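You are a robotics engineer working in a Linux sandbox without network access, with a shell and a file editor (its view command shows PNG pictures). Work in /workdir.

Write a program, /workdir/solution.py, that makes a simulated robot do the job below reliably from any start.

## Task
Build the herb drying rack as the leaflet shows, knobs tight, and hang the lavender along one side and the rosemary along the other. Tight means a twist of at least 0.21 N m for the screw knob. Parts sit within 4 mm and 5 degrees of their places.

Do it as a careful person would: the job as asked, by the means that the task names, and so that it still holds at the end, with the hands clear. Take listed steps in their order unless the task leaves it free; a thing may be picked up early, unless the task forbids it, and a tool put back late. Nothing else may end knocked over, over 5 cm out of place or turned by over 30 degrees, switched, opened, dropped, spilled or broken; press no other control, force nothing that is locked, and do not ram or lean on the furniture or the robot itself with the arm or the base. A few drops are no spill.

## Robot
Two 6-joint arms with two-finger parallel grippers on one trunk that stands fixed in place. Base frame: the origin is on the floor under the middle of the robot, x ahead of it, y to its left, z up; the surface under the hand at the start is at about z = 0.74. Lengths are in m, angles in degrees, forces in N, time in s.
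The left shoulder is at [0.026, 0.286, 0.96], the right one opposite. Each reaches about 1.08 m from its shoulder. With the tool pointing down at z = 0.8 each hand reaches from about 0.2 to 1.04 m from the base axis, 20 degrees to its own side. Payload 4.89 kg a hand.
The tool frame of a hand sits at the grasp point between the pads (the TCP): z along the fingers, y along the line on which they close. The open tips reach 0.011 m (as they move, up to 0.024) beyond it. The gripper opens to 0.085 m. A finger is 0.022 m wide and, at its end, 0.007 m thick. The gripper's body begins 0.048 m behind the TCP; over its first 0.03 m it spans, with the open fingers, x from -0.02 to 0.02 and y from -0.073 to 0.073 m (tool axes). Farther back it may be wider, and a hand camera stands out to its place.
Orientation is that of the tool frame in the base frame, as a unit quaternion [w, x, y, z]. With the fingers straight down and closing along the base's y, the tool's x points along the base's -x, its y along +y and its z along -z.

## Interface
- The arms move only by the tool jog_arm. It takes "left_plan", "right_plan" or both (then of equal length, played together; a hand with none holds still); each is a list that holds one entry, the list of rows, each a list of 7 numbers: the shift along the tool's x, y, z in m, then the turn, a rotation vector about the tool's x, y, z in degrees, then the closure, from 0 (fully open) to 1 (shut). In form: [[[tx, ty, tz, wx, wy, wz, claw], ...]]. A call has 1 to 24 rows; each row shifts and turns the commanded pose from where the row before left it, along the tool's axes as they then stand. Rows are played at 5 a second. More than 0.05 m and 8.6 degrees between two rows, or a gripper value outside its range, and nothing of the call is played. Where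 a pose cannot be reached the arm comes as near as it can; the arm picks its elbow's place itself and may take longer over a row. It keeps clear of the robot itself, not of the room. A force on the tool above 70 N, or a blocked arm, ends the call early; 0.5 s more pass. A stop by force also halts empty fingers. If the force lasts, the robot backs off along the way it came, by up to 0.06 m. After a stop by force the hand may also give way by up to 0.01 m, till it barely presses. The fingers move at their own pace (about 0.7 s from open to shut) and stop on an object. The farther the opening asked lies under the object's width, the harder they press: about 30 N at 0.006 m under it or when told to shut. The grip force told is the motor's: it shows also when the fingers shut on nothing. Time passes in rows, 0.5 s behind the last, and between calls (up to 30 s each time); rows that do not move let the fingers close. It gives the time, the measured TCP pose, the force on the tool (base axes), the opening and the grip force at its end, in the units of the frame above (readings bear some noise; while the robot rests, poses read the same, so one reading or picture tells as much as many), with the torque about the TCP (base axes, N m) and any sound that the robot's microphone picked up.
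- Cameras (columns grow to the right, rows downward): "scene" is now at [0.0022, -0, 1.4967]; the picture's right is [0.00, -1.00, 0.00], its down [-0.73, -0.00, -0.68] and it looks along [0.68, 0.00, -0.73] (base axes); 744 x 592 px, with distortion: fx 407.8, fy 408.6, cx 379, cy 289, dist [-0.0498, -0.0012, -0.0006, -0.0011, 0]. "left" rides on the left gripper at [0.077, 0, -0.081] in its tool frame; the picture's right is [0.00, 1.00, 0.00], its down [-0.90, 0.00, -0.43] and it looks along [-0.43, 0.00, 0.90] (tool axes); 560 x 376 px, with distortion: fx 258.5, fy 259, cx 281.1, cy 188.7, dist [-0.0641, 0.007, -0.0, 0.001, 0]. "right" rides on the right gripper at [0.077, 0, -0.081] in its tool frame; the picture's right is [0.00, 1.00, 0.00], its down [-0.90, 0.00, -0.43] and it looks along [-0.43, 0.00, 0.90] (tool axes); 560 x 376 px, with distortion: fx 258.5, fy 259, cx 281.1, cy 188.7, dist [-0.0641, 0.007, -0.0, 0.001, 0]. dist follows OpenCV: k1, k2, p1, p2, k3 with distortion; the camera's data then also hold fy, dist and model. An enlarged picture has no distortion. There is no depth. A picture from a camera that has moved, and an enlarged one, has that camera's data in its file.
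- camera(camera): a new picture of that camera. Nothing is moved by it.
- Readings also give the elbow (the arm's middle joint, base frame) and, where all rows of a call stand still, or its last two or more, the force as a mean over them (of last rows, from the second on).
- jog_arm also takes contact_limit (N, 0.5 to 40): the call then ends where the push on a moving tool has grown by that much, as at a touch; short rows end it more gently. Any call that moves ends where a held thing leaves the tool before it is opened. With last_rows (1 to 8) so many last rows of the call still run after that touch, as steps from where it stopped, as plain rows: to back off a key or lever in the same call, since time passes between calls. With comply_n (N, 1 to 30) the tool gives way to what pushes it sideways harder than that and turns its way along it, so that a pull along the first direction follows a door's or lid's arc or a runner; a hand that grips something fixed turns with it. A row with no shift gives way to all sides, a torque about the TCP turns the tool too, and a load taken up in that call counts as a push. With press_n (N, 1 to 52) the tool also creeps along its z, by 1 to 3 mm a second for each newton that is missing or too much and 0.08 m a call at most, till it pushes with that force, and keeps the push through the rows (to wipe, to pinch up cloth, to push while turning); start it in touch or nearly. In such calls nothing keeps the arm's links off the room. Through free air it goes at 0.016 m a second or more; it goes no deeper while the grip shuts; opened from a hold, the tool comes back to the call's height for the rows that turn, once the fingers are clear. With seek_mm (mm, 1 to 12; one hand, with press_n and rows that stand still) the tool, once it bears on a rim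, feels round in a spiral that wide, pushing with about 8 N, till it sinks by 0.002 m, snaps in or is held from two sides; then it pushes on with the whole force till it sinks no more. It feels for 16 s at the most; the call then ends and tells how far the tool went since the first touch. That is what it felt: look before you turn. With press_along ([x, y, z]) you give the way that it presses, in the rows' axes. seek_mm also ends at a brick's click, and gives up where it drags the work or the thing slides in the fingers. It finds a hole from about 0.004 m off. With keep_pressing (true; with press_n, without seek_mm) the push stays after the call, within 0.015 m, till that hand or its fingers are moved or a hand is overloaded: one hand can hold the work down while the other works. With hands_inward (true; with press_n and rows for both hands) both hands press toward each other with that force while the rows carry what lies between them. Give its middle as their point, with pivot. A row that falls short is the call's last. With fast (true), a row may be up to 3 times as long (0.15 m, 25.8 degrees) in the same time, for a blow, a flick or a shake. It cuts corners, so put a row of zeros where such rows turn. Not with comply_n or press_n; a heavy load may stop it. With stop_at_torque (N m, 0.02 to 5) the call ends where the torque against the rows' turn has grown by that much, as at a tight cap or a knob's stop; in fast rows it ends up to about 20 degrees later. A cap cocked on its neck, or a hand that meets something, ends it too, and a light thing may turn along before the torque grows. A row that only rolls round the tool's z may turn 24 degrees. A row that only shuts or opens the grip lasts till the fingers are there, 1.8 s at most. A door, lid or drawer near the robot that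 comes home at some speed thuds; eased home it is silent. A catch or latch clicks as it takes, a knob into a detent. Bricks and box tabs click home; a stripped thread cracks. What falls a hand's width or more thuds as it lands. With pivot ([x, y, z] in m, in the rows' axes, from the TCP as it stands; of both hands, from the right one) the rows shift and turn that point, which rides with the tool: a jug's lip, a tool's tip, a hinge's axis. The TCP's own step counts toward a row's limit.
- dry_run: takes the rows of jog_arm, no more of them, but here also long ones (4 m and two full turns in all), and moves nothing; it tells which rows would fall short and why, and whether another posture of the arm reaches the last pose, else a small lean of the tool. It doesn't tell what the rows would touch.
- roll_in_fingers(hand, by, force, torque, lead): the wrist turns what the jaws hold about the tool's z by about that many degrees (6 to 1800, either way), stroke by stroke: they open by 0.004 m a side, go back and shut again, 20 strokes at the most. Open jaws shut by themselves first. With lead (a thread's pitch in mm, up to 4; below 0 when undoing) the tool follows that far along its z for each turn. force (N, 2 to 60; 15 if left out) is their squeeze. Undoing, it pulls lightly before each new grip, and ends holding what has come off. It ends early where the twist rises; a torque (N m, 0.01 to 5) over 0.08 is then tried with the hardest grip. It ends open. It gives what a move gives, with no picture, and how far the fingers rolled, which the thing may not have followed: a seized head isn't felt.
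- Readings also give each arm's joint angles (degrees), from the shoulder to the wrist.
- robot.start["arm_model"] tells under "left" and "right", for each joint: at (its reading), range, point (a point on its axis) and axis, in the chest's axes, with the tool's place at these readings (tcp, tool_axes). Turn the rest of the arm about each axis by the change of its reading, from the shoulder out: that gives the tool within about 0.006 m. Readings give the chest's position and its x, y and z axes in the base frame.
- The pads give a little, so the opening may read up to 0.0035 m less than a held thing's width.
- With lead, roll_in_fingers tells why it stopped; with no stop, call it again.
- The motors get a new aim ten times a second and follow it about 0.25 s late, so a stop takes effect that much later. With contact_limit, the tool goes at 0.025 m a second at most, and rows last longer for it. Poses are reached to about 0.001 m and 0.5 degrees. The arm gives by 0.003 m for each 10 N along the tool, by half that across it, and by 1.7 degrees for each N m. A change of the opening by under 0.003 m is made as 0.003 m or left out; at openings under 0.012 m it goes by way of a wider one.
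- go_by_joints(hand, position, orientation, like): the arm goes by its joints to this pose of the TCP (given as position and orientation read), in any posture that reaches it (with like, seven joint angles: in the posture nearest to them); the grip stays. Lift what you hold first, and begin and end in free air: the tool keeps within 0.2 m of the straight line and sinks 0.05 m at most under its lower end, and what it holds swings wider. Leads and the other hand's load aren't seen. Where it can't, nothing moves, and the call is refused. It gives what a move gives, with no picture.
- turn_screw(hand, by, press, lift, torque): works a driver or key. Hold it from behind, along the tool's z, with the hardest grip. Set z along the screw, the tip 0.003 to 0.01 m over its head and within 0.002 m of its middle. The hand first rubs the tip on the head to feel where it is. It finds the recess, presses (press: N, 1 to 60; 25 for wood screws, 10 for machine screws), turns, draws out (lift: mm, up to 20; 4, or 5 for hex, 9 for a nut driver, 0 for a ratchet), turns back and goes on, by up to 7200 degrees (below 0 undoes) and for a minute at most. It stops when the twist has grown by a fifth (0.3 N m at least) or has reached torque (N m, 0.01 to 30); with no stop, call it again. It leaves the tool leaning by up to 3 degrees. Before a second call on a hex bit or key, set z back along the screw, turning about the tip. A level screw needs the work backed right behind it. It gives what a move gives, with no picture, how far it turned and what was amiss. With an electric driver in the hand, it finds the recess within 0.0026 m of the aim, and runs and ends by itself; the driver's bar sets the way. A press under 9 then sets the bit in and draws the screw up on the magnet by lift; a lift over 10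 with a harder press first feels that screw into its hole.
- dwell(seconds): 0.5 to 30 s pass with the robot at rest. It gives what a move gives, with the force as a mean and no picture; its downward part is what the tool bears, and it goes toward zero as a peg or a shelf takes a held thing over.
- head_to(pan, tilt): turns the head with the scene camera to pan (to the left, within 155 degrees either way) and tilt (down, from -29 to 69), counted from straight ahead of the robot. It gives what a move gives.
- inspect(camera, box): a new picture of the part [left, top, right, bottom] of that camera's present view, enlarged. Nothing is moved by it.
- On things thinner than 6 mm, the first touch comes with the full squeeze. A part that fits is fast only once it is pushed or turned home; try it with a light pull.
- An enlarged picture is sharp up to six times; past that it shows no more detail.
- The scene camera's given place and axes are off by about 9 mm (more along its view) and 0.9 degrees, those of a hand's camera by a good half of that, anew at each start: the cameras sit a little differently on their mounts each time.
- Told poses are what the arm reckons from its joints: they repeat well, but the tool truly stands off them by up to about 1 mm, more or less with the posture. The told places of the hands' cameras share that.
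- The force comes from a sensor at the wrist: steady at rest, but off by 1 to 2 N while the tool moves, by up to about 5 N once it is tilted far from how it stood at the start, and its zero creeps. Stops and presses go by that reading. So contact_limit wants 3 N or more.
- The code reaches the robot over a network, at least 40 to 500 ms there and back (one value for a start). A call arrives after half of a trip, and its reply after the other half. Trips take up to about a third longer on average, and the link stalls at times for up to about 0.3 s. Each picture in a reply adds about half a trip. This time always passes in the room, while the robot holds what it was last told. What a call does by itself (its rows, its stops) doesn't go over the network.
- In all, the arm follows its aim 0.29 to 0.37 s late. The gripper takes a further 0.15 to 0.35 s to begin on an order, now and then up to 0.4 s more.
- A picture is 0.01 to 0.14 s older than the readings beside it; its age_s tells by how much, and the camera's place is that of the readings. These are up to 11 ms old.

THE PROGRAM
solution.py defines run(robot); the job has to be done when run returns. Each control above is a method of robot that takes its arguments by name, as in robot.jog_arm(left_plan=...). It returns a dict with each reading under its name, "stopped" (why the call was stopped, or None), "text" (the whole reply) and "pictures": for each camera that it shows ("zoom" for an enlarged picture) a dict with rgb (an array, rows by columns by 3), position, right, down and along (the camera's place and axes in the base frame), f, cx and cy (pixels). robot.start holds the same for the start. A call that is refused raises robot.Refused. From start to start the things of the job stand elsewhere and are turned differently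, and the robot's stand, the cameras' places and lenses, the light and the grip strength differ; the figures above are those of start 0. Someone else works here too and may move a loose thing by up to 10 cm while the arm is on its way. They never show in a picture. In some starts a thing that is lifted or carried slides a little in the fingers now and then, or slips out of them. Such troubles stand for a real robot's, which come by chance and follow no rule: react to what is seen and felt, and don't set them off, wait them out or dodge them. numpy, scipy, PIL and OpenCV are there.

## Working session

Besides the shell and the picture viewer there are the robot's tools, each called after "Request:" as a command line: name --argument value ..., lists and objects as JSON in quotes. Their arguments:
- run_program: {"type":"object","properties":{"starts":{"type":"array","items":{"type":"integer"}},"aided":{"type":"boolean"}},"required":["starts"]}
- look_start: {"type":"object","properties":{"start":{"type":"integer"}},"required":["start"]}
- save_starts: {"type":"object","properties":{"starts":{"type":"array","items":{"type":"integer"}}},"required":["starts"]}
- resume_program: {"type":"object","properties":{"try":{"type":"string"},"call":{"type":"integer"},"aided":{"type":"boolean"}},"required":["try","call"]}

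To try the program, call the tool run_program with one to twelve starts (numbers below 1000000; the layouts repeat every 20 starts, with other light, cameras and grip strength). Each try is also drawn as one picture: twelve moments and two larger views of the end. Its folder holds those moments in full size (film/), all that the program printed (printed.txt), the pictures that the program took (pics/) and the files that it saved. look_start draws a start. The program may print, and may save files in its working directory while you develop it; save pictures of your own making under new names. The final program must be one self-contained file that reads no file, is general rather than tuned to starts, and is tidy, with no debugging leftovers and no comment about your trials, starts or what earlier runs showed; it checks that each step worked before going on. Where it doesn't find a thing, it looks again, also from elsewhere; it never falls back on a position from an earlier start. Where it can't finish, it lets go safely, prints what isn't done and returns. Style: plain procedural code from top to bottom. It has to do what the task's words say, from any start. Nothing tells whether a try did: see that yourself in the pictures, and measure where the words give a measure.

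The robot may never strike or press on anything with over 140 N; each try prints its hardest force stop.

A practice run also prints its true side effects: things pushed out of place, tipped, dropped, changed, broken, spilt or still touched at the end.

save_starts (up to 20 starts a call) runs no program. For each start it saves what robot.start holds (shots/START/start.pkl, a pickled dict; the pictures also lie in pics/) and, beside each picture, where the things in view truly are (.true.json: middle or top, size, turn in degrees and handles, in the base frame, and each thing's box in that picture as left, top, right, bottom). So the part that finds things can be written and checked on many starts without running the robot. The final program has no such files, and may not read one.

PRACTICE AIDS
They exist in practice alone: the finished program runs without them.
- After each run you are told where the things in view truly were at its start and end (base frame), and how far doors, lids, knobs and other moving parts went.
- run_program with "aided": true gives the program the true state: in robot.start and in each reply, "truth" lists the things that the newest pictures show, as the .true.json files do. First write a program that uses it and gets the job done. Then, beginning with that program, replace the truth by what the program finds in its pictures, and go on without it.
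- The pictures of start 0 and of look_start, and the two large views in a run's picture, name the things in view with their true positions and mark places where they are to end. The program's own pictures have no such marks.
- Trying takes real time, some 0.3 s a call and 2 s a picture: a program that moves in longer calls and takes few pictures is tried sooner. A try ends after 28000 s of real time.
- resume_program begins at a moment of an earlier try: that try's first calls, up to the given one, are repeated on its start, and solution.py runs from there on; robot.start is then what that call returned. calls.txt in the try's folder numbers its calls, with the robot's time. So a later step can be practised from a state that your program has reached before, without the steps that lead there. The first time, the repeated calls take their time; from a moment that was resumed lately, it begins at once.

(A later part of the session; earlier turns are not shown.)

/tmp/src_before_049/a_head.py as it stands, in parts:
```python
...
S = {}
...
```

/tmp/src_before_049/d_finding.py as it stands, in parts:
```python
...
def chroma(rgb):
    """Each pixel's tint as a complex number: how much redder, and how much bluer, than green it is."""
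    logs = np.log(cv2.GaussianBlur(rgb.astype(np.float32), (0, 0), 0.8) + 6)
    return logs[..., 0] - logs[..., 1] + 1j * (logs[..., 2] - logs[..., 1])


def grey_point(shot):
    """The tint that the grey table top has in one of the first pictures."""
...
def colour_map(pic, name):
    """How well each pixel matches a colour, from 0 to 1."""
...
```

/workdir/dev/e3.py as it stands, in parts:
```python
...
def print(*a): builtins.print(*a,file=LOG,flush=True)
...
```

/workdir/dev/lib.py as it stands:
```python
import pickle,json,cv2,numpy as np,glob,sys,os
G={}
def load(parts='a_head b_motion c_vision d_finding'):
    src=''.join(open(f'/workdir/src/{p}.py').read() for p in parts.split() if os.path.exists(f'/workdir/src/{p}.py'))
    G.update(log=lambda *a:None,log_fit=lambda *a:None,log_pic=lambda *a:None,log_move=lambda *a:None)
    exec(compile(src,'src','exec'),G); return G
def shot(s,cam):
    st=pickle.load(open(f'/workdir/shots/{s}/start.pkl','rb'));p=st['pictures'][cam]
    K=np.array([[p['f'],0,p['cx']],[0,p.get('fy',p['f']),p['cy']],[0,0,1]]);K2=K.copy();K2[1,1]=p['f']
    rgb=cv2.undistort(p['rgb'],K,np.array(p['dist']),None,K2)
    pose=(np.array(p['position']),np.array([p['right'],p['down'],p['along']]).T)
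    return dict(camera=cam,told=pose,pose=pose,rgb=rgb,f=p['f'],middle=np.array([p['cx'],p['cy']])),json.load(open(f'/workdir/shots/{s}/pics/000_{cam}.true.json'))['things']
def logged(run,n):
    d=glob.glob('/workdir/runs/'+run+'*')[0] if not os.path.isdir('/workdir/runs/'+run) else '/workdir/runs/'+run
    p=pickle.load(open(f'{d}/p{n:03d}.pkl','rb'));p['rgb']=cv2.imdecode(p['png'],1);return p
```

Request:
run_program --starts '[200,201,202,203,204,205,206,207,208,209,210,211]'

```text
start 200: the program ran to its end; ended at 956 s after 377 calls; force stops 0; side effects: none; picture: runs/049_start200/film.png
truly, at the start (base frame, m): herb rack base middle [0.688, -0.029, 0.755], turned -94.0 degrees; rack post middle [0.791, 0.318, 0.848], turned -89.0 degrees; bud dish middle [0.555, 0.274, 0.753], turned -89.0 degrees; rack post middle [0.792, 0.243, 0.848], turned -89.0 degrees; bud dish middle [0.645, 0.276, 0.753], turned -89.0 degrees; slotted rail middle [0.664, 0.388, 0.75], turned 1.0 degrees; lavender bunch middle [0.58, -0.252, 0.756], turned -94.0 degrees; lavender bunch middle [0.577, -0.307, 0.756], turned -94.0 degrees; lavender bunch middle [0.574, -0.363, 0.756], turned -94.0 degrees; lavender bunch middle [0.571, -0.419, 0.756], turned -94.0 degrees; rosemary bunch middle [0.75, -0.261, 0.756], turned -94.0 degrees; rosemary bunch middle [0.747, -0.317, 0.756], turned -94.0 degrees; rosemary bunch middle [0.744, -0.373, 0.756], turned -94.0 degrees; rosemary bunch middle [0.74, -0.429, 0.756], turned -94.0 degrees; screw knob middle [0.748, 0.326, 0.754], turned 60.0 degrees; screw knob middle [0.709, 0.254, 0.754], turned -90.0 degrees
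truly, at the end (base frame, m): herb rack base middle [0.669, -0.011, 0.755], turned -94.0 degrees; rack post middle [0.677, 0.115, 0.851], turned -95.0 degrees; bud dish middle [0.665, -0.066, 0.774], turned -94.0 degrees; rack post middle [0.66, -0.136, 0.851], turned -95.0 degrees; bud dish middle [0.672, 0.044, 0.774], turned -94.0 degrees; slotted rail middle [0.669, -0.011, 0.938], turned -94.0 degrees; lavender bunch middle [0.679, -0.095, 0.89], turned 20.0 degrees; lavender bunch middle [0.683, -0.046, 0.89], turned 19.0 degrees; lavender bunch middle [0.69, 0.05, 0.89], turned 19.0 degrees; lavender bunch middle [0.686, 0.001, 0.89], turned 20.0 degrees; rosemary bunch middle [0.658, 0.073, 0.89], turned 19.0 degrees; rosemary bunch middle [0.655, 0.024, 0.89], turned 19.0 degrees; rosemary bunch middle [0.649, -0.071, 0.89], turned 19.0 degrees; rosemary bunch middle [0.652, -0.023, 0.89], turned 19.0 degrees; screw knob middle [0.66, -0.136, 0.954], turned 35.0 degrees; screw knob middle [0.677, 0.115, 0.954], turned -116.0 degrees
The rack is built and the herbs are hung.

start 201: the program ran to its end; ended at 997 s after 360 calls; force stops 0; side effects: none; picture: runs/049_start201/film.png
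truly, at the start (base frame, m): herb rack base middle [0.618, 0.085, 0.755], turned -160.0 degrees; rack post middle [0.744, 0.424, 0.848], turned -89.0 degrees; bud dish middle [0.508, 0.382, 0.753], turned -89.0 degrees; rack post middle [0.745, 0.349, 0.848], turned -89.0 degrees; bud dish middle [0.598, 0.383, 0.753], turned -89.0 degrees; slotted rail middle [0.618, 0.495, 0.75], turned 1.0 degrees; lavender bunch middle [0.532, -0.151, 0.756], turned -94.0 degrees; lavender bunch middle [0.529, -0.207, 0.756], turned -94.0 degrees; lavender bunch middle [0.526, -0.263, 0.756], turned -94.0 degrees; lavender bunch middle [0.524, -0.319, 0.756], turned -94.0 degrees; rosemary bunch middle [0.701, -0.159, 0.756], turned -94.0 degrees; rosemary bunch middle [0.699, -0.215, 0.756], turned -94.0 degrees; rosemary bunch middle [0.696, -0.271, 0.756], turned -94.0 degrees; rosemary bunch middle [0.693, -0.327, 0.756], turned -94.0 degrees; screw knob middle [0.684, 0.43, 0.754], turned 37.0 degrees; screw knob middle [0.693, 0.36, 0.754], turned 26.0 degrees
truly, at the end (base frame, m): herb rack base middle [0.618, 0.085, 0.755], turned -160.0 degrees; rack post middle [0.5, 0.041, 0.851], turned -70.0 degrees; bud dish middle [0.669, 0.104, 0.774], turned 20.0 degrees; rack post middle [0.736, 0.129, 0.851], turned -71.0 degrees; bud dish middle [0.567, 0.066, 0.774], turned 20.0 degrees; slotted rail middle [0.618, 0.086, 0.938], turned 20.0 degrees; lavender bunch middle [0.545, 0.042, 0.89], turned -46.0 degrees; lavender bunch middle [0.591, 0.059, 0.89], turned -47.0 degrees; lavender bunch middle [0.682, 0.091, 0.89], turned -46.0 degrees; lavender bunch middle [0.636, 0.075, 0.89], turned -47.0 degrees; rosemary bunch middle [0.69, 0.129, 0.89], turned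 -47.0 degrees; rosemary bunch middle [0.646, 0.111, 0.89], turned -46.0 degrees; rosemary bunch middle [0.599, 0.096, 0.89], turned -46.0 degrees; rosemary bunch middle [0.555, 0.079, 0.89], turned -47.0 degrees; screw knob middle [0.501, 0.041, 0.954], turned 17.0 degrees; screw knob middle [0.736, 0.129, 0.954], turned 4.0 degrees
The rack is built and the herbs are hung.

start 202: the program ran to its end; ended at 111 s after 37 calls; force stops 0; side effects: none; picture: runs/049_start202/film.png
truly, at the start (base frame, m): herb rack base middle [0.588, 0.047, 0.755], turned -106.0 degrees; rack post middle [0.691, 0.357, 0.848], turned -91.0 degrees; bud dish middle [0.454, 0.323, 0.753], turned -91.0 degrees; rack post middle [0.69, 0.282, 0.848], turned -91.0 degrees; bud dish middle [0.544, 0.321, 0.753], turned -91.0 degrees; slotted rail middle [0.568, 0.432, 0.75], turned -1.0 degrees; lavender bunch middle [0.487, -0.199, 0.756], turned -93.0 degrees; lavender bunch middle [0.485, -0.255, 0.756], turned -93.0 degrees; lavender bunch middle [0.484, -0.311, 0.756], turned -93.0 degrees; lavender bunch middle [0.482, -0.367, 0.756], turned -93.0 degrees; rosemary bunch middle [0.657, -0.205, 0.756], turned -93.0 degrees; rosemary bunch middle [0.655, -0.261, 0.756], turned -93.0 degrees; rosemary bunch middle [0.654, -0.317, 0.756], turned -93.0 degrees; rosemary bunch middle [0.652, -0.373, 0.756], turned -93.0 degrees; screw knob middle [0.633, 0.371, 0.754], turned -87.0 degrees; screw knob middle [0.615, 0.292, 0.754], turned -144.0 degrees
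truly, at the end (base frame, m): herb rack base middle [0.588, 0.047, 0.755], turned -106.0 degrees; rack post middle [0.691, 0.357, 0.848], turned -91.0 degrees; bud dish middle [0.454, 0.323, 0.753], turned -91.0 degrees; rack post middle [0.69, 0.282, 0.848], turned -91.0 degrees; bud dish middle [0.544, 0.321, 0.753], turned -91.0 degrees; slotted rail middle [0.568, 0.432, 0.75], turned -1.0 degrees; lavender bunch middle [0.487, -0.199, 0.756], turned -93.0 degrees; lavender bunch middle [0.485, -0.255, 0.756], turned -93.0 degrees; lavender bunch middle [0.484, -0.311, 0.756], turned -93.0 degrees; lavender bunch middle [0.482, -0.367, 0.756], turned -93.0 degrees; rosemary bunch middle [0.657, -0.205, 0.756], turned -93.0 degrees; rosemary bunch middle [0.655, -0.261, 0.756], turned -93.0 degrees; rosemary bunch middle [0.654, -0.317, 0.756], turned -93.0 degrees; rosemary bunch middle [0.652, -0.373, 0.756], turned -93.0 degrees; screw knob middle [0.633, 0.371, 0.754], turned -87.0 degrees; screw knob middle [0.615, 0.292, 0.754], turned -144.0 degrees
Not finished: no loose base can be found within reach.

start 203: the program ran to its end; ended at 930 s after 376 calls; force stops 0; side effects: none; picture: runs/049_start203/film.png
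truly, at the start (base frame, m): herb rack base middle [0.628, 0.193, 0.755], turned -88.0 degrees; rack post middle [0.743, 0.497, 0.848], turned -90.0 degrees; bud dish middle [0.506, 0.458, 0.753], turned -90.0 degrees; rack post middle [0.743, 0.422, 0.848], turned -90.0 degrees; bud dish middle [0.596, 0.458, 0.753], turned -90.0 degrees; slotted rail middle [0.618, 0.57, 0.75], turned 0.0 degrees; lavender bunch middle [0.531, -0.046, 0.756], turned -93.0 degrees; lavender bunch middle [0.529, -0.102, 0.756], turned -93.0 degrees; lavender bunch middle [0.528, -0.158, 0.756], turned -93.0 degrees; lavender bunch middle [0.526, -0.213, 0.756], turned -93.0 degrees; rosemary bunch middle [0.701, -0.051, 0.756], turned -93.0 degrees; rosemary bunch middle [0.699, -0.107, 0.756], turned -93.0 degrees; rosemary bunch middle [0.698, -0.163, 0.756], turned -93.0 degrees; rosemary bunch middle [0.696, -0.219, 0.756], turned -93.0 degrees; screw knob middle [0.689, 0.504, 0.754], turned 72.0 degrees; screw knob middle [0.675, 0.422, 0.754], turned 90.0 degrees
truly, at the end (base frame, m): herb rack base middle [0.628, 0.193, 0.755], turned -88.0 degrees; rack post middle [0.631, 0.068, 0.852], turned -89.0 degrees; bud dish middle [0.629, 0.138, 0.774], turned -88.0 degrees; rack post middle [0.624, 0.319, 0.851], turned -89.0 degrees; bud dish middle [0.626, 0.248, 0.774], turned -88.0 degrees; slotted rail middle [0.628, 0.193, 0.938], turned -88.0 degrees; lavender bunch middle [0.648, 0.112, 0.891], turned 26.0 degrees; lavender bunch middle [0.644, 0.207, 0.891], turned 25.0 degrees; lavender bunch middle [0.643, 0.255, 0.89], turned 24.0 degrees; lavender bunch middle [0.646, 0.159, 0.891], turned 25.0 degrees; rosemary bunch middle [0.61, 0.276, 0.89], turned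 25.0 degrees; rosemary bunch middle [0.61, 0.227, 0.89], turned 25.0 degrees; rosemary bunch middle [0.613, 0.179, 0.891], turned 24.0 degrees; rosemary bunch middle [0.614, 0.131, 0.891], turned 25.0 degrees; screw knob middle [0.631, 0.069, 0.955], turned 69.0 degrees; screw knob middle [0.624, 0.319, 0.954], turned 58.0 degrees
The rack is built and the herbs are hung.

start 204: the program ran to its end; ended at 958 s after 375 calls; force stops 0; side effects: none; picture: runs/049_start204/film.png
truly, at the start (base frame, m): herb rack base middle [0.665, -0.088, 0.755], turned 9.0 degrees; rack post middle [0.799, 0.282, 0.848], turned -89.0 degrees; bud dish middle [0.562, 0.241, 0.753], turned -89.0 degrees; rack post middle [0.799, 0.207, 0.848], turned -89.0 degrees; bud dish middle [0.652, 0.242, 0.753], turned -89.0 degrees; slotted rail middle [0.673, 0.354, 0.75], turned 1.0 degrees; lavender bunch middle [0.585, -0.251, 0.756], turned -95.0 degrees; lavender bunch middle [0.582, -0.307, 0.756], turned -95.0 degrees; lavender bunch middle [0.578, -0.363, 0.756], turned -95.0 degrees; lavender bunch middle [0.574, -0.419, 0.756], turned -95.0 degrees; rosemary bunch middle [0.755, -0.263, 0.756], turned -95.0 degrees; rosemary bunch middle [0.751, -0.319, 0.756], turned -95.0 degrees; rosemary bunch middle [0.748, -0.374, 0.756], turned -95.0 degrees; rosemary bunch middle [0.744, -0.43, 0.756], turned -95.0 degrees; screw knob middle [0.756, 0.291, 0.754], turned -72.0 degrees; screw knob middle [0.751, 0.21, 0.754], turned -141.0 degrees
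truly, at the end (base frame, m): herb rack base middle [0.665, 0.0, 0.755], turned 9.0 degrees; rack post middle [0.541, -0.021, 0.851], turned -82.0 degrees; bud dish middle [0.72, 0.009, 0.774], turned 9.0 degrees; rack post middle [0.79, 0.02, 0.851], turned -82.0 degrees; bud dish middle [0.611, -0.009, 0.774], turned 9.0 degrees; slotted rail middle [0.665, 0.001, 0.938], turned 9.0 degrees; lavender bunch middle [0.634, -0.021, 0.89], turned -58.0 degrees; lavender bunch middle [0.586, -0.03, 0.89], turned -58.0 degrees; lavender bunch middle [0.682, -0.014, 0.89], turned -57.0 degrees; lavender bunch middle [0.729, -0.006, 0.89], turned -57.0 degrees; rosemary bunch middle [0.745, 0.029, 0.89], turned -57.0 degrees; rosemary bunch middle [0.696, 0.022, 0.89], turned -59.0 degrees; rosemary bunch middle [0.65, 0.014, 0.89], turned -57.0 degrees; rosemary bunch middle [0.601, 0.006, 0.89], turned -57.0 degrees; screw knob middle [0.541, -0.021, 0.954], turned -102.0 degrees; screw knob middle [0.79, 0.02, 0.954], turned -166.0 degrees
The rack is built and the herbs are hung.

start 205: the program ran to its end; ended at 949 s after 371 calls; force stops 0; side effects: none; picture: runs/049_start205/film.png
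truly, at the start (base frame, m): herb rack base middle [0.774, 0.061, 0.755], turned -94.0 degrees; rack post middle [0.793, 0.397, 0.848], turned -90.0 degrees; bud dish middle [0.556, 0.358, 0.753], turned -90.0 degrees; rack post middle [0.793, 0.322, 0.848], turned -90.0 degrees; bud dish middle [0.646, 0.358, 0.753], turned -90.0 degrees; slotted rail middle [0.668, 0.47, 0.75], turned 0.0 degrees; lavender bunch middle [0.58, -0.158, 0.756], turned -91.0 degrees; lavender bunch middle [0.579, -0.214, 0.756], turned -91.0 degrees; lavender bunch middle [0.579, -0.27, 0.756], turned -91.0 degrees; lavender bunch middle [0.579, -0.326, 0.756], turned -91.0 degrees; rosemary bunch middle [0.75, -0.159, 0.756], turned -91.0 degrees; rosemary bunch middle [0.749, -0.215, 0.756], turned -91.0 degrees; rosemary bunch middle [0.749, -0.271, 0.756], turned -91.0 degrees; rosemary bunch middle [0.749, -0.327, 0.756], turned -91.0 degrees; screw knob middle [0.725, 0.397, 0.754], turned 90.0 degrees; screw knob middle [0.709, 0.329, 0.754], turned 135.0 degrees
truly, at the end (base frame, m): herb rack base middle [0.734, 0.09, 0.755], turned -94.0 degrees; rack post middle [0.742, 0.216, 0.851], turned -94.0 degrees; bud dish middle [0.73, 0.036, 0.774], turned -94.0 degrees; rack post middle [0.726, -0.035, 0.852], turned -95.0 degrees; bud dish middle [0.738, 0.145, 0.774], turned -94.0 degrees; slotted rail middle [0.734, 0.09, 0.938], turned -94.0 degrees; lavender bunch middle [0.745, 0.006, 0.891], turned 20.0 degrees; lavender bunch middle [0.749, 0.054, 0.891], turned 19.0 degrees; lavender bunch middle [0.752, 0.102, 0.89], turned 20.0 degrees; lavender bunch middle [0.756, 0.151, 0.89], turned 19.0 degrees; rosemary bunch middle [0.719, 0.126, 0.89], turned 20.0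 degrees; rosemary bunch middle [0.724, 0.173, 0.89], turned 19.0 degrees; rosemary bunch middle [0.714, 0.029, 0.891], turned 20.0 degrees; rosemary bunch middle [0.719, 0.078, 0.89], turned 19.0 degrees; screw knob middle [0.742, 0.216, 0.954], turned 59.0 degrees; screw knob middle [0.726, -0.034, 0.954], turned 130.0 degrees
The rack is built and the herbs are hung.

start 206: the program ran to its end; ended at 993 s after 386 calls; force stops 0; side effects: none; picture: runs/049_start206/film.png
truly, at the start (base frame, m): herb rack base middle [0.813, 0.031, 0.755], turned -82.0 degrees; rack post middle [0.841, 0.362, 0.848], turned -89.0 degrees; bud dish middle [0.604, 0.321, 0.753], turned -89.0 degrees; rack post middle [0.841, 0.287, 0.848], turned -89.0 degrees; bud dish middle [0.694, 0.322, 0.753], turned -89.0 degrees; slotted rail middle [0.715, 0.434, 0.75], turned 1.0 degrees; lavender bunch middle [0.634, -0.219, 0.756], turned -92.0 degrees; lavender bunch middle [0.633, -0.275, 0.756], turned -92.0 degrees; lavender bunch middle [0.632, -0.331, 0.756], turned -92.0 degrees; lavender bunch middle [0.631, -0.387, 0.756], turned -92.0 degrees; rosemary bunch middle [0.804, -0.223, 0.756], turned -92.0 degrees; rosemary bunch middle [0.803, -0.279, 0.756], turned -92.0 degrees; rosemary bunch middle [0.802, -0.335, 0.756], turned -92.0 degrees; rosemary bunch middle [0.8, -0.391, 0.756], turned -92.0 degrees; screw knob middle [0.767, 0.356, 0.754], turned 14.0 degrees; screw knob middle [0.773, 0.287, 0.754], turned 91.0 degrees
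truly, at the end (base frame, m): herb rack base middle [0.698, 0.043, 0.755], turned -82.0 degrees; rack post middle [0.715, -0.081, 0.851], turned -83.0 degrees; bud dish middle [0.705, -0.012, 0.774], turned -82.0 degrees; rack post middle [0.682, 0.168, 0.851], turned -84.0 degrees; bud dish middle [0.691, 0.098, 0.774], turned -82.0 degrees; slotted rail middle [0.698, 0.044, 0.938], turned -82.0 degrees; lavender bunch middle [0.727, -0.035, 0.89], turned 32.0 degrees; lavender bunch middle [0.706, 0.106, 0.89], turned 31.0 degrees; lavender bunch middle [0.719, 0.013, 0.89], turned 31.0 degrees; lavender bunch middle [0.712, 0.059, 0.89], turned 31.0 degrees; rosemary bunch middle [0.671, 0.124, 0.89], turned 32.0 degrees; rosemary bunch middle [0.677, 0.075, 0.89], turned 31.0 degrees; rosemary bunch middle [0.684, 0.028, 0.89], turned 31.0 degrees; rosemary bunch middle [0.691, -0.019, 0.89], turned 31.0 degrees; screw knob middle [0.682, 0.168, 0.954], turned -17.0 degrees; screw knob middle [0.715, -0.081, 0.954], turned 66.0 degrees
The rack is built and the herbs are hung.

start 207: the program ran to its end; ended at 1060 s after 361 calls; force stops 0; side effects: none; picture: runs/049_start207/film.png
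truly, at the start (base frame, m): herb rack base middle [0.673, 0.081, 0.755], turned -86.0 degrees; rack post middle [0.747, 0.379, 0.848], turned -90.0 degrees; bud dish middle [0.51, 0.341, 0.753], turned -90.0 degrees; rack post middle [0.747, 0.304, 0.848], turned -90.0 degrees; bud dish middle [0.596, 0.353, 0.753], turned 82.0 degrees; slotted rail middle [0.622, 0.453, 0.75], turned 0.0 degrees; lavender bunch middle [0.522, -0.15, 0.756], turned -90.0 degrees; lavender bunch middle [0.523, -0.206, 0.756], turned -90.0 degrees; lavender bunch middle [0.523, -0.262, 0.756], turned -90.0 degrees; lavender bunch middle [0.524, -0.318, 0.756], turned -90.0 degrees; rosemary bunch middle [0.692, -0.148, 0.756], turned -90.0 degrees; rosemary bunch middle [0.693, -0.204, 0.756], turned -90.0 degrees; rosemary bunch middle [0.693, -0.26, 0.756], turned -90.0 degrees; rosemary bunch middle [0.694, -0.316, 0.756], turned -90.0 degrees; screw knob middle [0.694, 0.348, 0.754], turned -144.0 degrees; screw knob middle [0.694, 0.285, 0.754], turned 159.0 degrees
truly, at the end (base frame, m): herb rack base middle [0.673, 0.081, 0.755], turned -86.0 degrees; rack post middle [0.682, -0.044, 0.852], turned -87.0 degrees; bud dish middle [0.677, 0.026, 0.774], turned -86.0 degrees; rack post middle [0.664, 0.206, 0.851], turned -87.0 degrees; bud dish middle [0.669, 0.135, 0.774], turned 94.0 degrees; slotted rail middle [0.674, 0.081, 0.938], turned -86.0 degrees; lavender bunch middle [0.695, -0.001, 0.891], turned 27.0 degrees; lavender bunch middle [0.688, 0.095, 0.89], turned 27.0 degrees; lavender bunch middle [0.692, 0.048, 0.891], turned 28.0 degrees; lavender bunch middle [0.684, 0.142, 0.89], turned 27.0 degrees; rosemary bunch middle [0.652, 0.162, 0.89], turned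 28.0 degrees; rosemary bunch middle [0.656, 0.113, 0.89], turned 27.0 degrees; rosemary bunch middle [0.658, 0.065, 0.891], turned 26.0 degrees; rosemary bunch middle [0.662, 0.019, 0.891], turned 27.0 degrees; screw knob middle [0.664, 0.206, 0.954], turned -163.0 degrees; screw knob middle [0.682, -0.044, 0.954], turned -116.0 degrees
The rack is built and the herbs are hung.

start 208: the program ran to its end; ended at 946 s after 364 calls; force stops 0; side effects: none; picture: runs/049_start208/film.png
truly, at the start (base frame, m): herb rack base middle [0.669, -0.06, 0.755], turned 152.0 degrees; rack post middle [0.789, 0.294, 0.848], turned -84.0 degrees; bud dish middle [0.557, 0.231, 0.753], turned -84.0 degrees; rack post middle [0.796, 0.22, 0.848], turned -84.0 degrees; bud dish middle [0.646, 0.24, 0.753], turned -84.0 degrees; slotted rail middle [0.657, 0.354, 0.75], turned 6.0 degrees; lavender bunch middle [0.584, -0.268, 0.756], turned -93.0 degrees; lavender bunch middle [0.582, -0.324, 0.756], turned -93.0 degrees; lavender bunch middle [0.58, -0.38, 0.756], turned -93.0 degrees; lavender bunch middle [0.578, -0.436, 0.756], turned -93.0 degrees; rosemary bunch middle [0.754, -0.274, 0.756], turned -93.0 degrees; rosemary bunch middle [0.752, -0.33, 0.756], turned -93.0 degrees; rosemary bunch middle [0.75, -0.386, 0.756], turned -93.0 degrees; rosemary bunch middle [0.748, -0.442, 0.756], turned -93.0 degrees; screw knob middle [0.721, 0.287, 0.754], turned 96.0 degrees; screw knob middle [0.729, 0.212, 0.754], turned 96.0 degrees
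truly, at the end (base frame, m): herb rack base middle [0.669, 0.029, 0.755], turned 171.0 degrees; rack post middle [0.544, 0.048, 0.851], turned -100.0 degrees; bud dish middle [0.724, 0.021, 0.774], turned -9.0 degrees; rack post middle [0.794, 0.01, 0.851], turned -100.0 degrees; bud dish middle [0.615, 0.037, 0.774], turned -9.0 degrees; slotted rail middle [0.669, 0.029, 0.938], turned -8.0 degrees; lavender bunch middle [0.585, 0.025, 0.89], turned 103.0 degrees; lavender bunch middle [0.68, 0.011, 0.89], turned 104.0 degrees; lavender bunch middle [0.633, 0.019, 0.89], turned 105.0 degrees; lavender bunch middle [0.728, 0.005, 0.89], turned 104.0 degrees; rosemary bunch middle [0.705, 0.04, 0.89], turned 105.0 degrees; rosemary bunch middle [0.611, 0.054, 0.89], turned 104.0 degrees; rosemary bunch middle [0.752, 0.032, 0.89], turned 103.0 degrees; rosemary bunch middle [0.658, 0.047, 0.89], turned 104.0 degrees; screw knob middle [0.544, 0.048, 0.954], turned 58.0 degrees; screw knob middle [0.794, 0.01, 0.954], turned 63.0 degrees
The rack is built and the herbs are hung.

start 209: the program ran to its end; ended at 897 s after 359 calls; force stops 0; side effects: none; picture: runs/049_start209/film.png
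truly, at the start (base frame, m): herb rack base middle [0.618, 0.036, 0.755], turned 172.0 degrees; rack post middle [0.742, 0.318, 0.848], turned -87.0 degrees; bud dish middle [0.508, 0.267, 0.753], turned -87.0 degrees; rack post middle [0.746, 0.243, 0.848], turned -87.0 degrees; bud dish middle [0.597, 0.272, 0.753], turned -87.0 degrees; slotted rail middle [0.614, 0.385, 0.75], turned 3.0 degrees; lavender bunch middle [0.532, -0.256, 0.756], turned -91.0 degrees; lavender bunch middle [0.532, -0.312, 0.756], turned -91.0 degrees; lavender bunch middle [0.532, -0.368, 0.756], turned -91.0 degrees; lavender bunch middle [0.532, -0.424, 0.756], turned -91.0 degrees; rosemary bunch middle [0.702, -0.256, 0.756], turned -91.0 degrees; rosemary bunch middle [0.702, -0.312, 0.756], turned -91.0 degrees; rosemary bunch middle [0.702, -0.368, 0.756], turned -91.0 degrees; rosemary bunch middle [0.702, -0.424, 0.756], turned -91.0 degrees; screw knob middle [0.674, 0.315, 0.754], turned 93.0 degrees; screw knob middle [0.678, 0.24, 0.754], turned 93.0 degrees
truly, at the end (base frame, m): herb rack base middle [0.618, 0.036, 0.755], turned 172.0 degrees; rack post middle [0.743, 0.018, 0.851], turned -100.0 degrees; bud dish middle [0.673, 0.028, 0.774], turned -8.0 degrees; rack post middle [0.494, 0.054, 0.851], turned -100.0 degrees; bud dish middle [0.564, 0.044, 0.774], turned -8.0 degrees; slotted rail middle [0.618, 0.036, 0.938], turned -8.0 degrees; lavender bunch middle [0.582, 0.025, 0.89], turned 104.0 degrees; lavender bunch middle [0.677, 0.011, 0.89], turned 105.0 degrees; lavender bunch middle [0.535, 0.033, 0.89], turned 104.0 degrees; lavender bunch middle [0.629, 0.018, 0.89], turned 103.0 degrees; rosemary bunch middle [0.703, 0.04, 0.89], turned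 103.0 degrees; rosemary bunch middle [0.655, 0.047, 0.89], turned 104.0 degrees; rosemary bunch middle [0.606, 0.055, 0.89], turned 104.0 degrees; rosemary bunch middle [0.56, 0.061, 0.89], turned 104.0 degrees; screw knob middle [0.494, 0.054, 0.954], turned 57.0 degrees; screw knob middle [0.743, 0.018, 0.954], turned 75.0 degrees
The rack is built and the herbs are hung.

start 210: the program ran to its end; ended at 943 s after 367 calls; force stops 0; side effects: none; picture: runs/049_start210/film.png
truly, at the start (base frame, m): herb rack base middle [0.823, 0.14, 0.755], turned -95.0 degrees; rack post middle [0.899, 0.44, 0.848], turned -90.0 degrees; bud dish middle [0.662, 0.401, 0.753], turned -90.0 degrees; rack post middle [0.899, 0.365, 0.848], turned -90.0 degrees; bud dish middle [0.752, 0.401, 0.753], turned -90.0 degrees; slotted rail middle [0.774, 0.513, 0.75], turned 0.0 degrees; lavender bunch middle [0.682, -0.106, 0.756], turned -91.0 degrees; lavender bunch middle [0.682, -0.162, 0.756], turned -91.0 degrees; lavender bunch middle [0.682, -0.218, 0.756], turned -91.0 degrees; lavender bunch middle [0.682, -0.274, 0.756], turned -91.0 degrees; rosemary bunch middle [0.852, -0.106, 0.756], turned -91.0 degrees; rosemary bunch middle [0.852, -0.162, 0.756], turned -91.0 degrees; rosemary bunch middle [0.852, -0.218, 0.756], turned -91.0 degrees; rosemary bunch middle [0.852, -0.274, 0.756], turned -91.0 degrees; screw knob middle [0.821, 0.408, 0.754], turned -99.0 degrees; screw knob middle [0.831, 0.365, 0.754], turned 90.0 degrees
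truly, at the end (base frame, m): herb rack base middle [0.768, 0.108, 0.755], turned -95.0 degrees; rack post middle [0.778, 0.234, 0.851], turned -96.0 degrees; bud dish middle [0.763, 0.054, 0.774], turned -95.0 degrees; rack post middle [0.757, -0.017, 0.851], turned -96.0 degrees; bud dish middle [0.773, 0.163, 0.774], turned -95.0 degrees; slotted rail middle [0.768, 0.107, 0.938], turned -95.0 degrees; lavender bunch middle [0.776, 0.024, 0.89], turned 19.0 degrees; lavender bunch middle [0.785, 0.119, 0.89], turned 18.0 degrees; lavender bunch middle [0.781, 0.071, 0.89], turned 19.0 degrees; lavender bunch middle [0.789, 0.167, 0.89], turned 18.0 degrees; rosemary bunch middle [0.76, 0.191, 0.89], turned 17.0 degrees; rosemary bunch middle [0.755, 0.143, 0.89], turned 19.0 degrees; rosemary bunch middle [0.752, 0.095, 0.89], turned 20.0 degrees; rosemary bunch middle [0.747, 0.048, 0.89], turned 17.0 degrees; screw knob middle [0.757, -0.017, 0.954], turned -133.0 degrees; screw knob middle [0.778, 0.234, 0.954], turned 58.0 degrees
The rack is built and the herbs are hung.

start 211: the program ran to its end; ended at 922 s after 372 calls; force stops 0; side effects: none; picture: runs/049_start211/film.png
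truly, at the start (base frame, m): herb rack base middle [0.624, 0.13, 0.755], turned 79.0 degrees; rack post middle [0.743, 0.447, 0.848], turned -90.0 degrees; bud dish middle [0.506, 0.408, 0.753], turned -90.0 degrees; rack post middle [0.743, 0.372, 0.848], turned -90.0 degrees; bud dish middle [0.596, 0.408, 0.753], turned -90.0 degrees; slotted rail middle [0.618, 0.52, 0.75], turned 0.0 degrees; lavender bunch middle [0.535, -0.091, 0.756], turned -91.0 degrees; lavender bunch middle [0.535, -0.147, 0.756], turned -91.0 degrees; lavender bunch middle [0.535, -0.203, 0.756], turned -91.0 degrees; lavender bunch middle [0.535, -0.259, 0.756], turned -91.0 degrees; rosemary bunch middle [0.705, -0.092, 0.756], turned -91.0 degrees; rosemary bunch middle [0.705, -0.148, 0.756], turned -91.0 degrees; rosemary bunch middle [0.705, -0.204, 0.756], turned -91.0 degrees; rosemary bunch middle [0.705, -0.26, 0.756], turned -91.0 degrees; screw knob middle [0.675, 0.447, 0.754], turned 90.0 degrees; screw knob middle [0.66, 0.361, 0.754], turned 58.0 degrees
truly, at the end (base frame, m): herb rack base middle [0.624, 0.13, 0.755], turned 79.0 degrees; rack post middle [0.649, 0.254, 0.851], turned -103.0 degrees; bud dish middle [0.613, 0.076, 0.774], turned -101.0 degrees; rack post middle [0.599, 0.007, 0.851], turned -103.0 degrees; bud dish middle [0.635, 0.184, 0.774], turned -101.0 degrees; slotted rail middle [0.625, 0.13, 0.938], turned -101.0 degrees; lavender bunch middle [0.627, 0.046, 0.89], turned 11.0 degrees; lavender bunch middle [0.635, 0.092, 0.89], turned 12.0 degrees; lavender bunch middle [0.653, 0.188, 0.89], turned 12.0 degrees; lavender bunch middle [0.644, 0.14, 0.89], turned 11.0 degrees; rosemary bunch middle [0.626, 0.215, 0.89], turned 12.0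 degrees; rosemary bunch middle [0.616, 0.167, 0.89], turned 11.0 degrees; rosemary bunch middle [0.606, 0.119, 0.89], turned 11.0 degrees; rosemary bunch middle [0.598, 0.073, 0.89], turned 11.0 degrees; screw knob middle [0.649, 0.253, 0.954], turned 55.0 degrees; screw knob middle [0.599, 0.007, 0.954], turned 127.0 degrees
The rack is built and the herbs are hung.
```

```bash
cd /workdir; cut -c1-220 runs/049_start202/log.txt | head -80; python3 dev/ov.py /workdir/runs/049_start202 3 1 2 3 4 5 6
```

```text
  t=3 l p=[ 400.2  499.5 1149.6] z=[ 0.1 -0.1] yaw=-0.0 F=[0.2, -0.2, -0.7] T=[ 0.03  0.02 -0.01] w=40.0 g=0  
  t=3 r p=[ 400.4 -499.8 1149.6] z=[0. 0.] yaw=-0.1 F=[0.1, 0.3, -0.5] T=[-0.05  0.03 -0.01] w=40.0 g=0  
pic 1 scene f=513
spot base [[0.844, 0.56, 0.042, 72.0]]
pic 2 right f=674
pads right 1.0 [ 2.1   4.41 -2.97 -0.11  0.32  0.18]
pic 3 left f=674
pads left 1.0 [ 5.34  2.73  8.05  0.35  0.02 -0.3 ]
  t=14 l p=[ 560.7   42.8 1000.5] z=[-0.2 -0. ] yaw=-107.9 F=[0.0, 0.1, 0.5] T=[-0.01  0.02  0.01] w=40.0 g=0  
pic 4 left f=231
spot base [[0.203, 0.568, -0.018, 72.0]]
FIT [4] base_outline sup=0.43 m=-3 at=[568.2 -17.6 770.3] yaw=-106.5 d=[-0.1  0.7  0.3] [-0.   0.1  1.5] 
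  t=20 l p=[ 399.7  499.5 1150.1] z=[ 0.1 -0.2] yaw=0.1 F=[0.2, -0.3, 0.0] T=[0.04 0.03 0.01] w=40.0 g=0  
  t=20 r p=[ 400.3 -499.7 1149.5] z=[ 0. -0.] yaw=-0.0 F=[0.6, 0.0, -0.6] T=[-0.01  0.1  -0.01] w=40.0 g=0  
pic 5 scene f=513
spot base [[0.852, 0.56, 0.042, 72.0]]
  t=29 l p=[560.3  42.4 998.8] z=[-0.  -0.2] yaw=-108.0 F=[0.2, -0.3, -0.1] T=[0.05 0.03 0.  ] w=40.0 g=0  
pic 6 left f=231
spot base [[0.201, 0.568, -0.018, 72.0]]
FIT [6] base_outline sup=0.44 m=-3 at=[568.4 -18.  770.3] yaw=-106.5 d=[0.2 1.  0.3] [-0.   0.1  1.5] 
  t=32 r p=[ 400.3 -499.7 1149.5] z=[ 0. -0.] yaw=-0.0 F=[0.4, -0.2, -0.5] T=[0.01 0.09 0.  ] w=40.0 g=0  
  t=34 l p=[ 588.8  299.3 1069.4] z=[-0.1  0.1] yaw=-90.1 F=[0.1, 0.4, -0.1] T=[-0.06  0.    0.  ] w=40.0 g=0  
pic 7 left f=231
spot base [[0.72, 0.588, 0.045, 72.0], [0.104, 0.505, -0.013, 136.0]]
  t=40 l p=[587.9  44.9 999.3] z=[0.2 0.3] yaw=-107.9 F=[0.1, 0.1, 0.2] T=[-0.02  0.01  0.01] w=40.0 g=0  
pic 8 left f=231
spot base [[0.233, 0.568, -0.018, 72.0]]
FIT [8] base_outline sup=0.45 m=-3 at=[569.7 -13.6 769.2] yaw=-106.4 d=[-4.4  0.9 -0.8] [-0.   0.1  1.6] 
  t=45 l p=[505.5 -12.4 999.3] z=[ 0.1 -0. ] yaw=-44.1 F=[0.6, -0.1, 0.3] T=[0.01 0.09 0.  ] w=40.0 g=0  
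pic 9 left f=231
spot base [[0.493, 0.59, 0.05, 72.0]]
FIT [9] base_outline sup=0.95 m=18 at=[586.7  48.6 769.1] yaw=-106.6 d=[ 2.4 -2.7 -0.9] [-0.2  0.1  1.4] 
  t=50 l p=[586.8  48.7 999.3] z=[-0.2 -0.1] yaw=-106.5 F=[-0.5, 0.3, 0.3] T=[-0.06 -0.07  0.01] w=40.0 g=0  
pic 10 left f=231
spot base [[0.236, 0.567, -0.016, 72.0]]
FIT [10] base_outline sup=0.45 m=-3 at=[570.3 -12.1 769.4] yaw=-106.5 d=[-5.3  2.2 -0.6] [0.  0.1 1.5] 
  t=52 r p=[ 400.3 -499.7 1149.5] z=[ 0. -0.] yaw=-0.0 F=[0.5, -0.3, -0.4] T=[ 0.05  0.07 -0.02] w=40.0 g=0  
  t=56 l p=[ 588.3  549.7 1069.2] z=[ 0.2 -0. ] yaw=-89.9 F=[-0.1, 0.2, -0.1] T=[-0.03 -0.02 -0.01] w=40.0 g=0  
pic 11 left f=231
spot base [[0.579, 0.585, 0.045, 76.0]]
  t=63 l p=[585.1  44.9 999.2] z=[-0.2  0. ] yaw=-103.7 F=[-0.4, 0.3, 0.7] T=[-0.05 -0.06  0.02] w=40.0 g=0  
pic 12 left f=231
spot base [[0.233, 0.568, -0.018, 76.0]]
FIT [12] base_outline sup=0.49 m=-4 at=[571.2  -9.5 769.9] yaw=-106.4 d=[-8.7  1.6 -0.1] [-0.   0.  -2.4] 
  t=69 l p=[ 400.   500.1 1149.1] z=[-0.1  0. ] yaw=-0.1 F=[0.1, -0.1, -0.2] T=[0.03 0.01 0.  ] w=40.0 g=0  
  t=73 r p=[ 588.  -199.4 1070.5] z=[ 0.3 -0.3] yaw=90.4 F=[0.1, -0.6, 0.0] T=[ 0.09  0.02 -0.02] w=40.0 g=0  
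pic 13 right f=231
spot base [[0.636, 0.59, 0.047, 76.0]]
  t=80 r p=[ 400.2 -500.2 1150. ] z=[-0.1  0.3] yaw=0.0 F=[0.8, -0.2, -0.1] T=[ 0.03  0.12 -0.01] w=40.0 g=0  
  t=84 l p=[ 589.5   47.1 1000.2] z=[-0.1 -0.1] yaw=-103.8 F=[0.1, 0.7, 0.5] T=[-0.09  0.03  0.01] w=40.0 g=0  
pic 14 left f=231
spot base [[0.238, 0.568, -0.015, 76.0]]
FIT [14] base_outline sup=0.44 m=-4 at=[571.9  -6.4 769.8] yaw=-106.4 d=[-9.4  2.2 -0.2] [-0.   0.1 -2.4] 
  t=90 l p=[ 400.2  500.4 1148.9] z=[ 0.2 -0. ] yaw=0.1 F=[0.3, 0.1, 0.0] T=[-0.01  0.05  0.01] w=40.0 g=0  
  t=94 r p=[ 588.2 -500.1 1069.2] z=[0.2 0. ] yaw=89.9 F=[-0.5, 0.0, 0.0] T=[-0.01 -0.06 -0.01] w=40.0 g=0  
pic 15 right f=231
spot base [[0.523, 0.583, 0.027, 76.0]]
  t=101 r p=[ 399.8 -500.1 1149.8] z=[ 0.1 -0.3] yaw=0.1 F=[0.2, -0.1, -0.5] T=[ 0.02  0.02 -0.01] w=40.0 g=0  
  t=106 l p=[581.3  27.3 999.9] z=[ 0.3 -0. ] yaw=-104.3 F=[0.1, 0.0, 0.8] T=[0.   0.03 0.  ] w=40.0 g=0  
pic 16 left f=231
spot base [[0.204, 0.568, -0.015, 76.0]]
FIT [16] base_outline sup=0.43 m=-3 at=[570.3 -11.4 769.8] yaw=-106.4 d=[-4.2  1.8 -0.2] [-0.   0.1 -2.4] 
FAILED no loose base can be found within reach
  t=111 l p=[ 401.   500.1 1150.9] z=[-0.1 -0.1] yaw=0.1 F=[0.2, -0.3, -0.2] T=[0.05 0.03 0.01] w=40.0 g=0  
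  t=111 r p=[ 400.1 -500.1 1149.8] z=[0.1 0.3] yaw=0.1 F=[0.5, -0.1, -0.4] T=[0.02 0.07 0.01] w=40.0 g=0  
```

View /tmp/a.png

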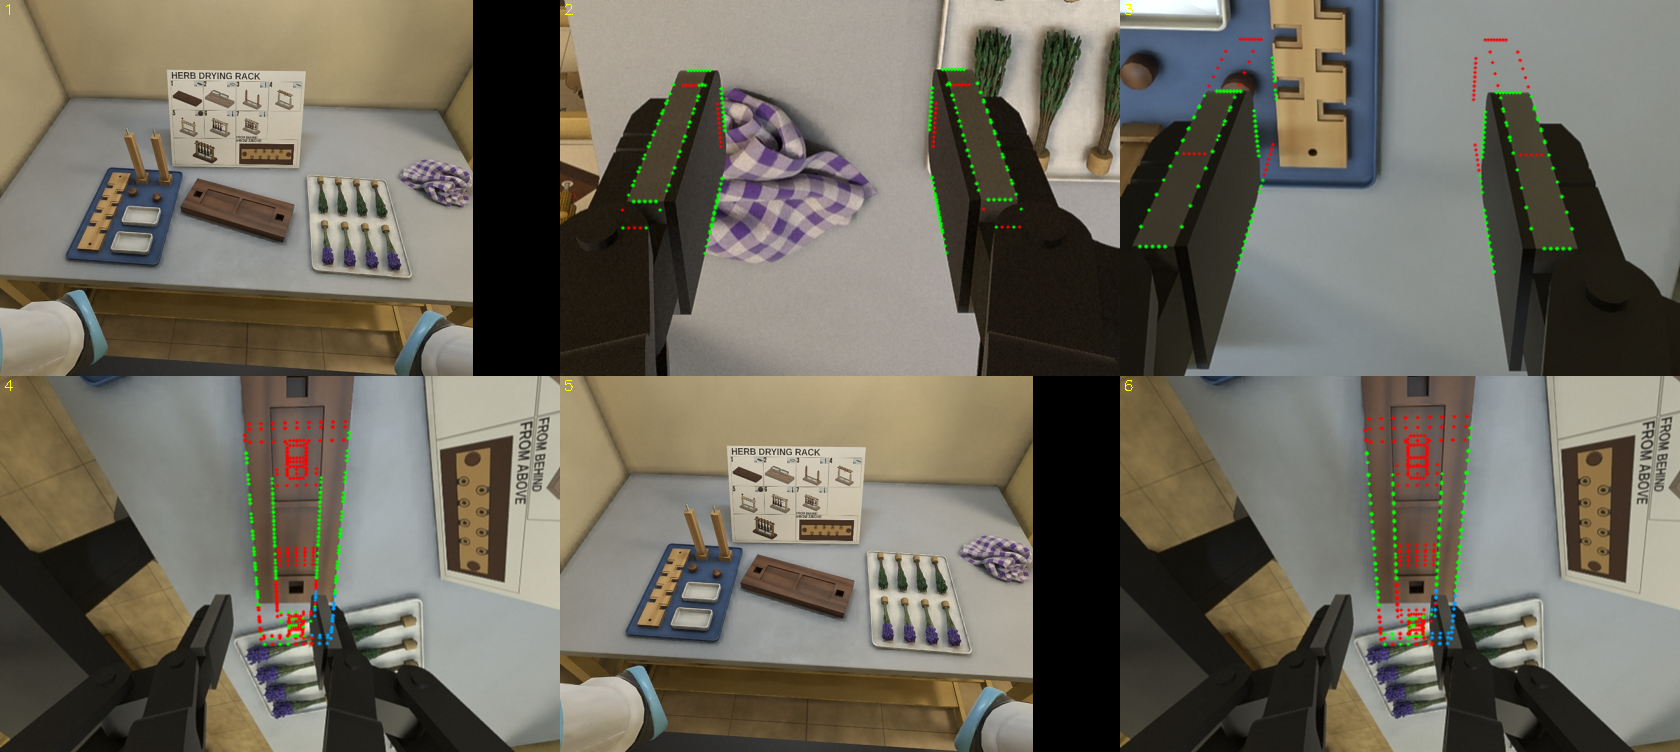

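```bash
cd /workdir/dev; cat > t35.py <<'E'
from lib import *
G=load('a_head b_motion c_vision d_finding e_steps');G['log_job']=lambda *a:None
globals().update(G)
run='049_start202'
import glob
S.update(placed={},grey={})
st=None
for f in glob.glob(f'/workdir/runs/{run}/pics/000_*.json'): print(f)
def shot0(cam):
    j=json.load(open(f'/workdir/runs/{run}/pics/000_{cam}.json'));j['rgb']=cv2.imread(f'/workdir/runs/{run}/pics/000_{cam}.png')[...,::-1];return j
print(os.listdir(f'/workdir/runs/{run}')[:30], sorted(os.listdir(f'/workdir/runs/{run}/pics'))[:10])
E
python3 t35.py; cat t25.py
```

```text
/workdir/runs/049_start202/pics/000_left.json
/workdir/runs/049_start202/pics/000_scene.json
/workdir/runs/049_start202/pics/000_right.json
['p013.pkl', 'p010.pkl', 'log.txt', 'film', 'p011.pkl', 'calls.txt', 'solution.py', 'fits.pkl', 'p007.pkl', 'p002.pkl', 'p003.pkl', 'p006.pkl', 'p008.pkl', 'p014.pkl', 'jobs.pkl', 'p015.pkl', 'p004.pkl', 'p009.pkl', 'printed.txt', 'p016.pkl', 'truth.pkl', 'p012.pkl', 'p001.pkl', 'pics', 'p005.pkl', 'film.png'] ['000_left.json', '000_left.png', '000_right.json', '000_right.png', '000_scene.json', '000_scene.png', '002_zoom.json', '002_zoom.png', '003_zoom.json', '003_zoom.png']
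import lib, sys, pickle, numpy as np, cv2
G = lib.load('a_head b_motion c_vision d_finding e_steps'); globals().update(G)
G["log_job"] = lambda pics, o, st, sp, part, sup, m: G.update(last=(o, part, sup, m))
run, kind = sys.argv[1:3]
G["S"].update(pickle.load(open(f"/workdir/runs/{run}/state_{sys.argv[3]}.pkl", "rb")))
G["S"]["dropped"] = True; tiles = []; import time; t0 = time.time()
for n in map(int, sys.argv[4:]):
    pic = lib.logged(run, n)
    for rough in spot(pic, kind, TABLE_LOW, TABLE_HIGH, support_under(kind), LEAST_SCORES[kind])[:2]:
        measure(pic, kind, rough); o, part, sup, m = G["last"]
        print(n, round(time.time() - t0), part[1][2].round(2), (part[0] * 1e3).round(1), "yaw", round(grasp_yaw(kind, part)), "sup", round(sup, 2), "merit", round(m, 1))
        uv = project(pic, at(part, o(within(part, pic["pose"][0]))[:, 0])); c = uv.mean(0); r = max(np.ptp(uv, axis=0).max() * 0.8, 30); k = 280 / (2 * r)
        im = cv2.warpAffine(pic["rgb"][..., ::-1], np.array([[k, 0, 140 - k * c[0]], [0, k, 140 - k * c[1]]]), (280, 280), flags=cv2.INTER_CUBIC)
        for p in (uv - c) * k + 140: cv2.circle(im, tuple(int(v) for v in p), 1, (0, 255, 0), -1)
        tiles.append(im)
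tiles += [0 * tiles[0]] * (-len(tiles) % 4)
cv2.imwrite("/tmp/a.png", np.vstack([np.hstack(tiles[k:k + 4]) for k in range(0, len(tiles), 4)]))
```

Request:
save_starts --starts '[202]'

```text
shots/202: start.pkl, pics/000_scene.true.json, pics/000_right.true.json, pics/000_left.true.json
```

```bash
cd /workdir/dev; cat > t35.py <<'E'
from lib import *
G=load('a_head b_motion c_vision d_finding e_steps');G['log_job']=lambda *a:None
globals().update(G)
run='049_start202'
st=pickle.load(open('/workdir/shots/202/start.pkl','rb'))
S.update(placed={},grey={c:grey_point(p) for c,p in st['pictures'].items()});print(S['grey'])
ims=[]
for n in (4,9):
    p=logged(run,n);m=colour_map(p,'brown');t=chroma(p['rgb'])-S['grey']['left']
    if n==4:
        for v in range(5,230,15): print(v,[(round(float(np.angle(t[v,u],deg=True))),round(float(abs(t[v,u])),2)) for u in (262,295,330)])
    ims.append(np.hstack([p['rgb'][...,::-1],np.dstack([m*255]*3).astype(np.uint8)]))
cv2.imwrite('/tmp/a.png',np.vstack(ims))
E
python3 t35.py
```

```text
{'scene': np.complex64(0.022257578-0.06637366j), 'right': np.complex64(0.04411339-0.05817778j), 'left': np.complex64(-0.017734364-0.041735835j)}
5 [(-28, 0.26), (70, 0.07), (-24, 0.24)]
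20 [(-28, 0.26), (0, 0.11), (-23, 0.22)]
35 [(-28, 0.25), (-12, 0.17), (-23, 0.21)]
50 [(-25, 0.24), (-21, 0.2), (-20, 0.2)]
65 [(-26, 0.23), (-19, 0.2), (-18, 0.19)]
80 [(-27, 0.25), (-20, 0.2), (-17, 0.19)]
95 [(-28, 0.25), (-21, 0.19), (-16, 0.18)]
110 [(-32, 0.26), (-18, 0.18), (-14, 0.16)]
125 [(-32, 0.28), (-23, 0.2), (-16, 0.15)]
140 [(-34, 0.29), (-20, 0.18), (-21, 0.16)]
155 [(-40, 0.32), (-29, 0.21), (-27, 0.21)]
170 [(-38, 0.31), (-32, 0.23), (-32, 0.27)]
185 [(-41, 0.35), (-39, 0.25), (-37, 0.29)]
200 [(-42, 0.34), (-39, 0.27), (-39, 0.32)]
215 [(-44, 0.34), (-42, 0.53), (-40, 0.32)]
```

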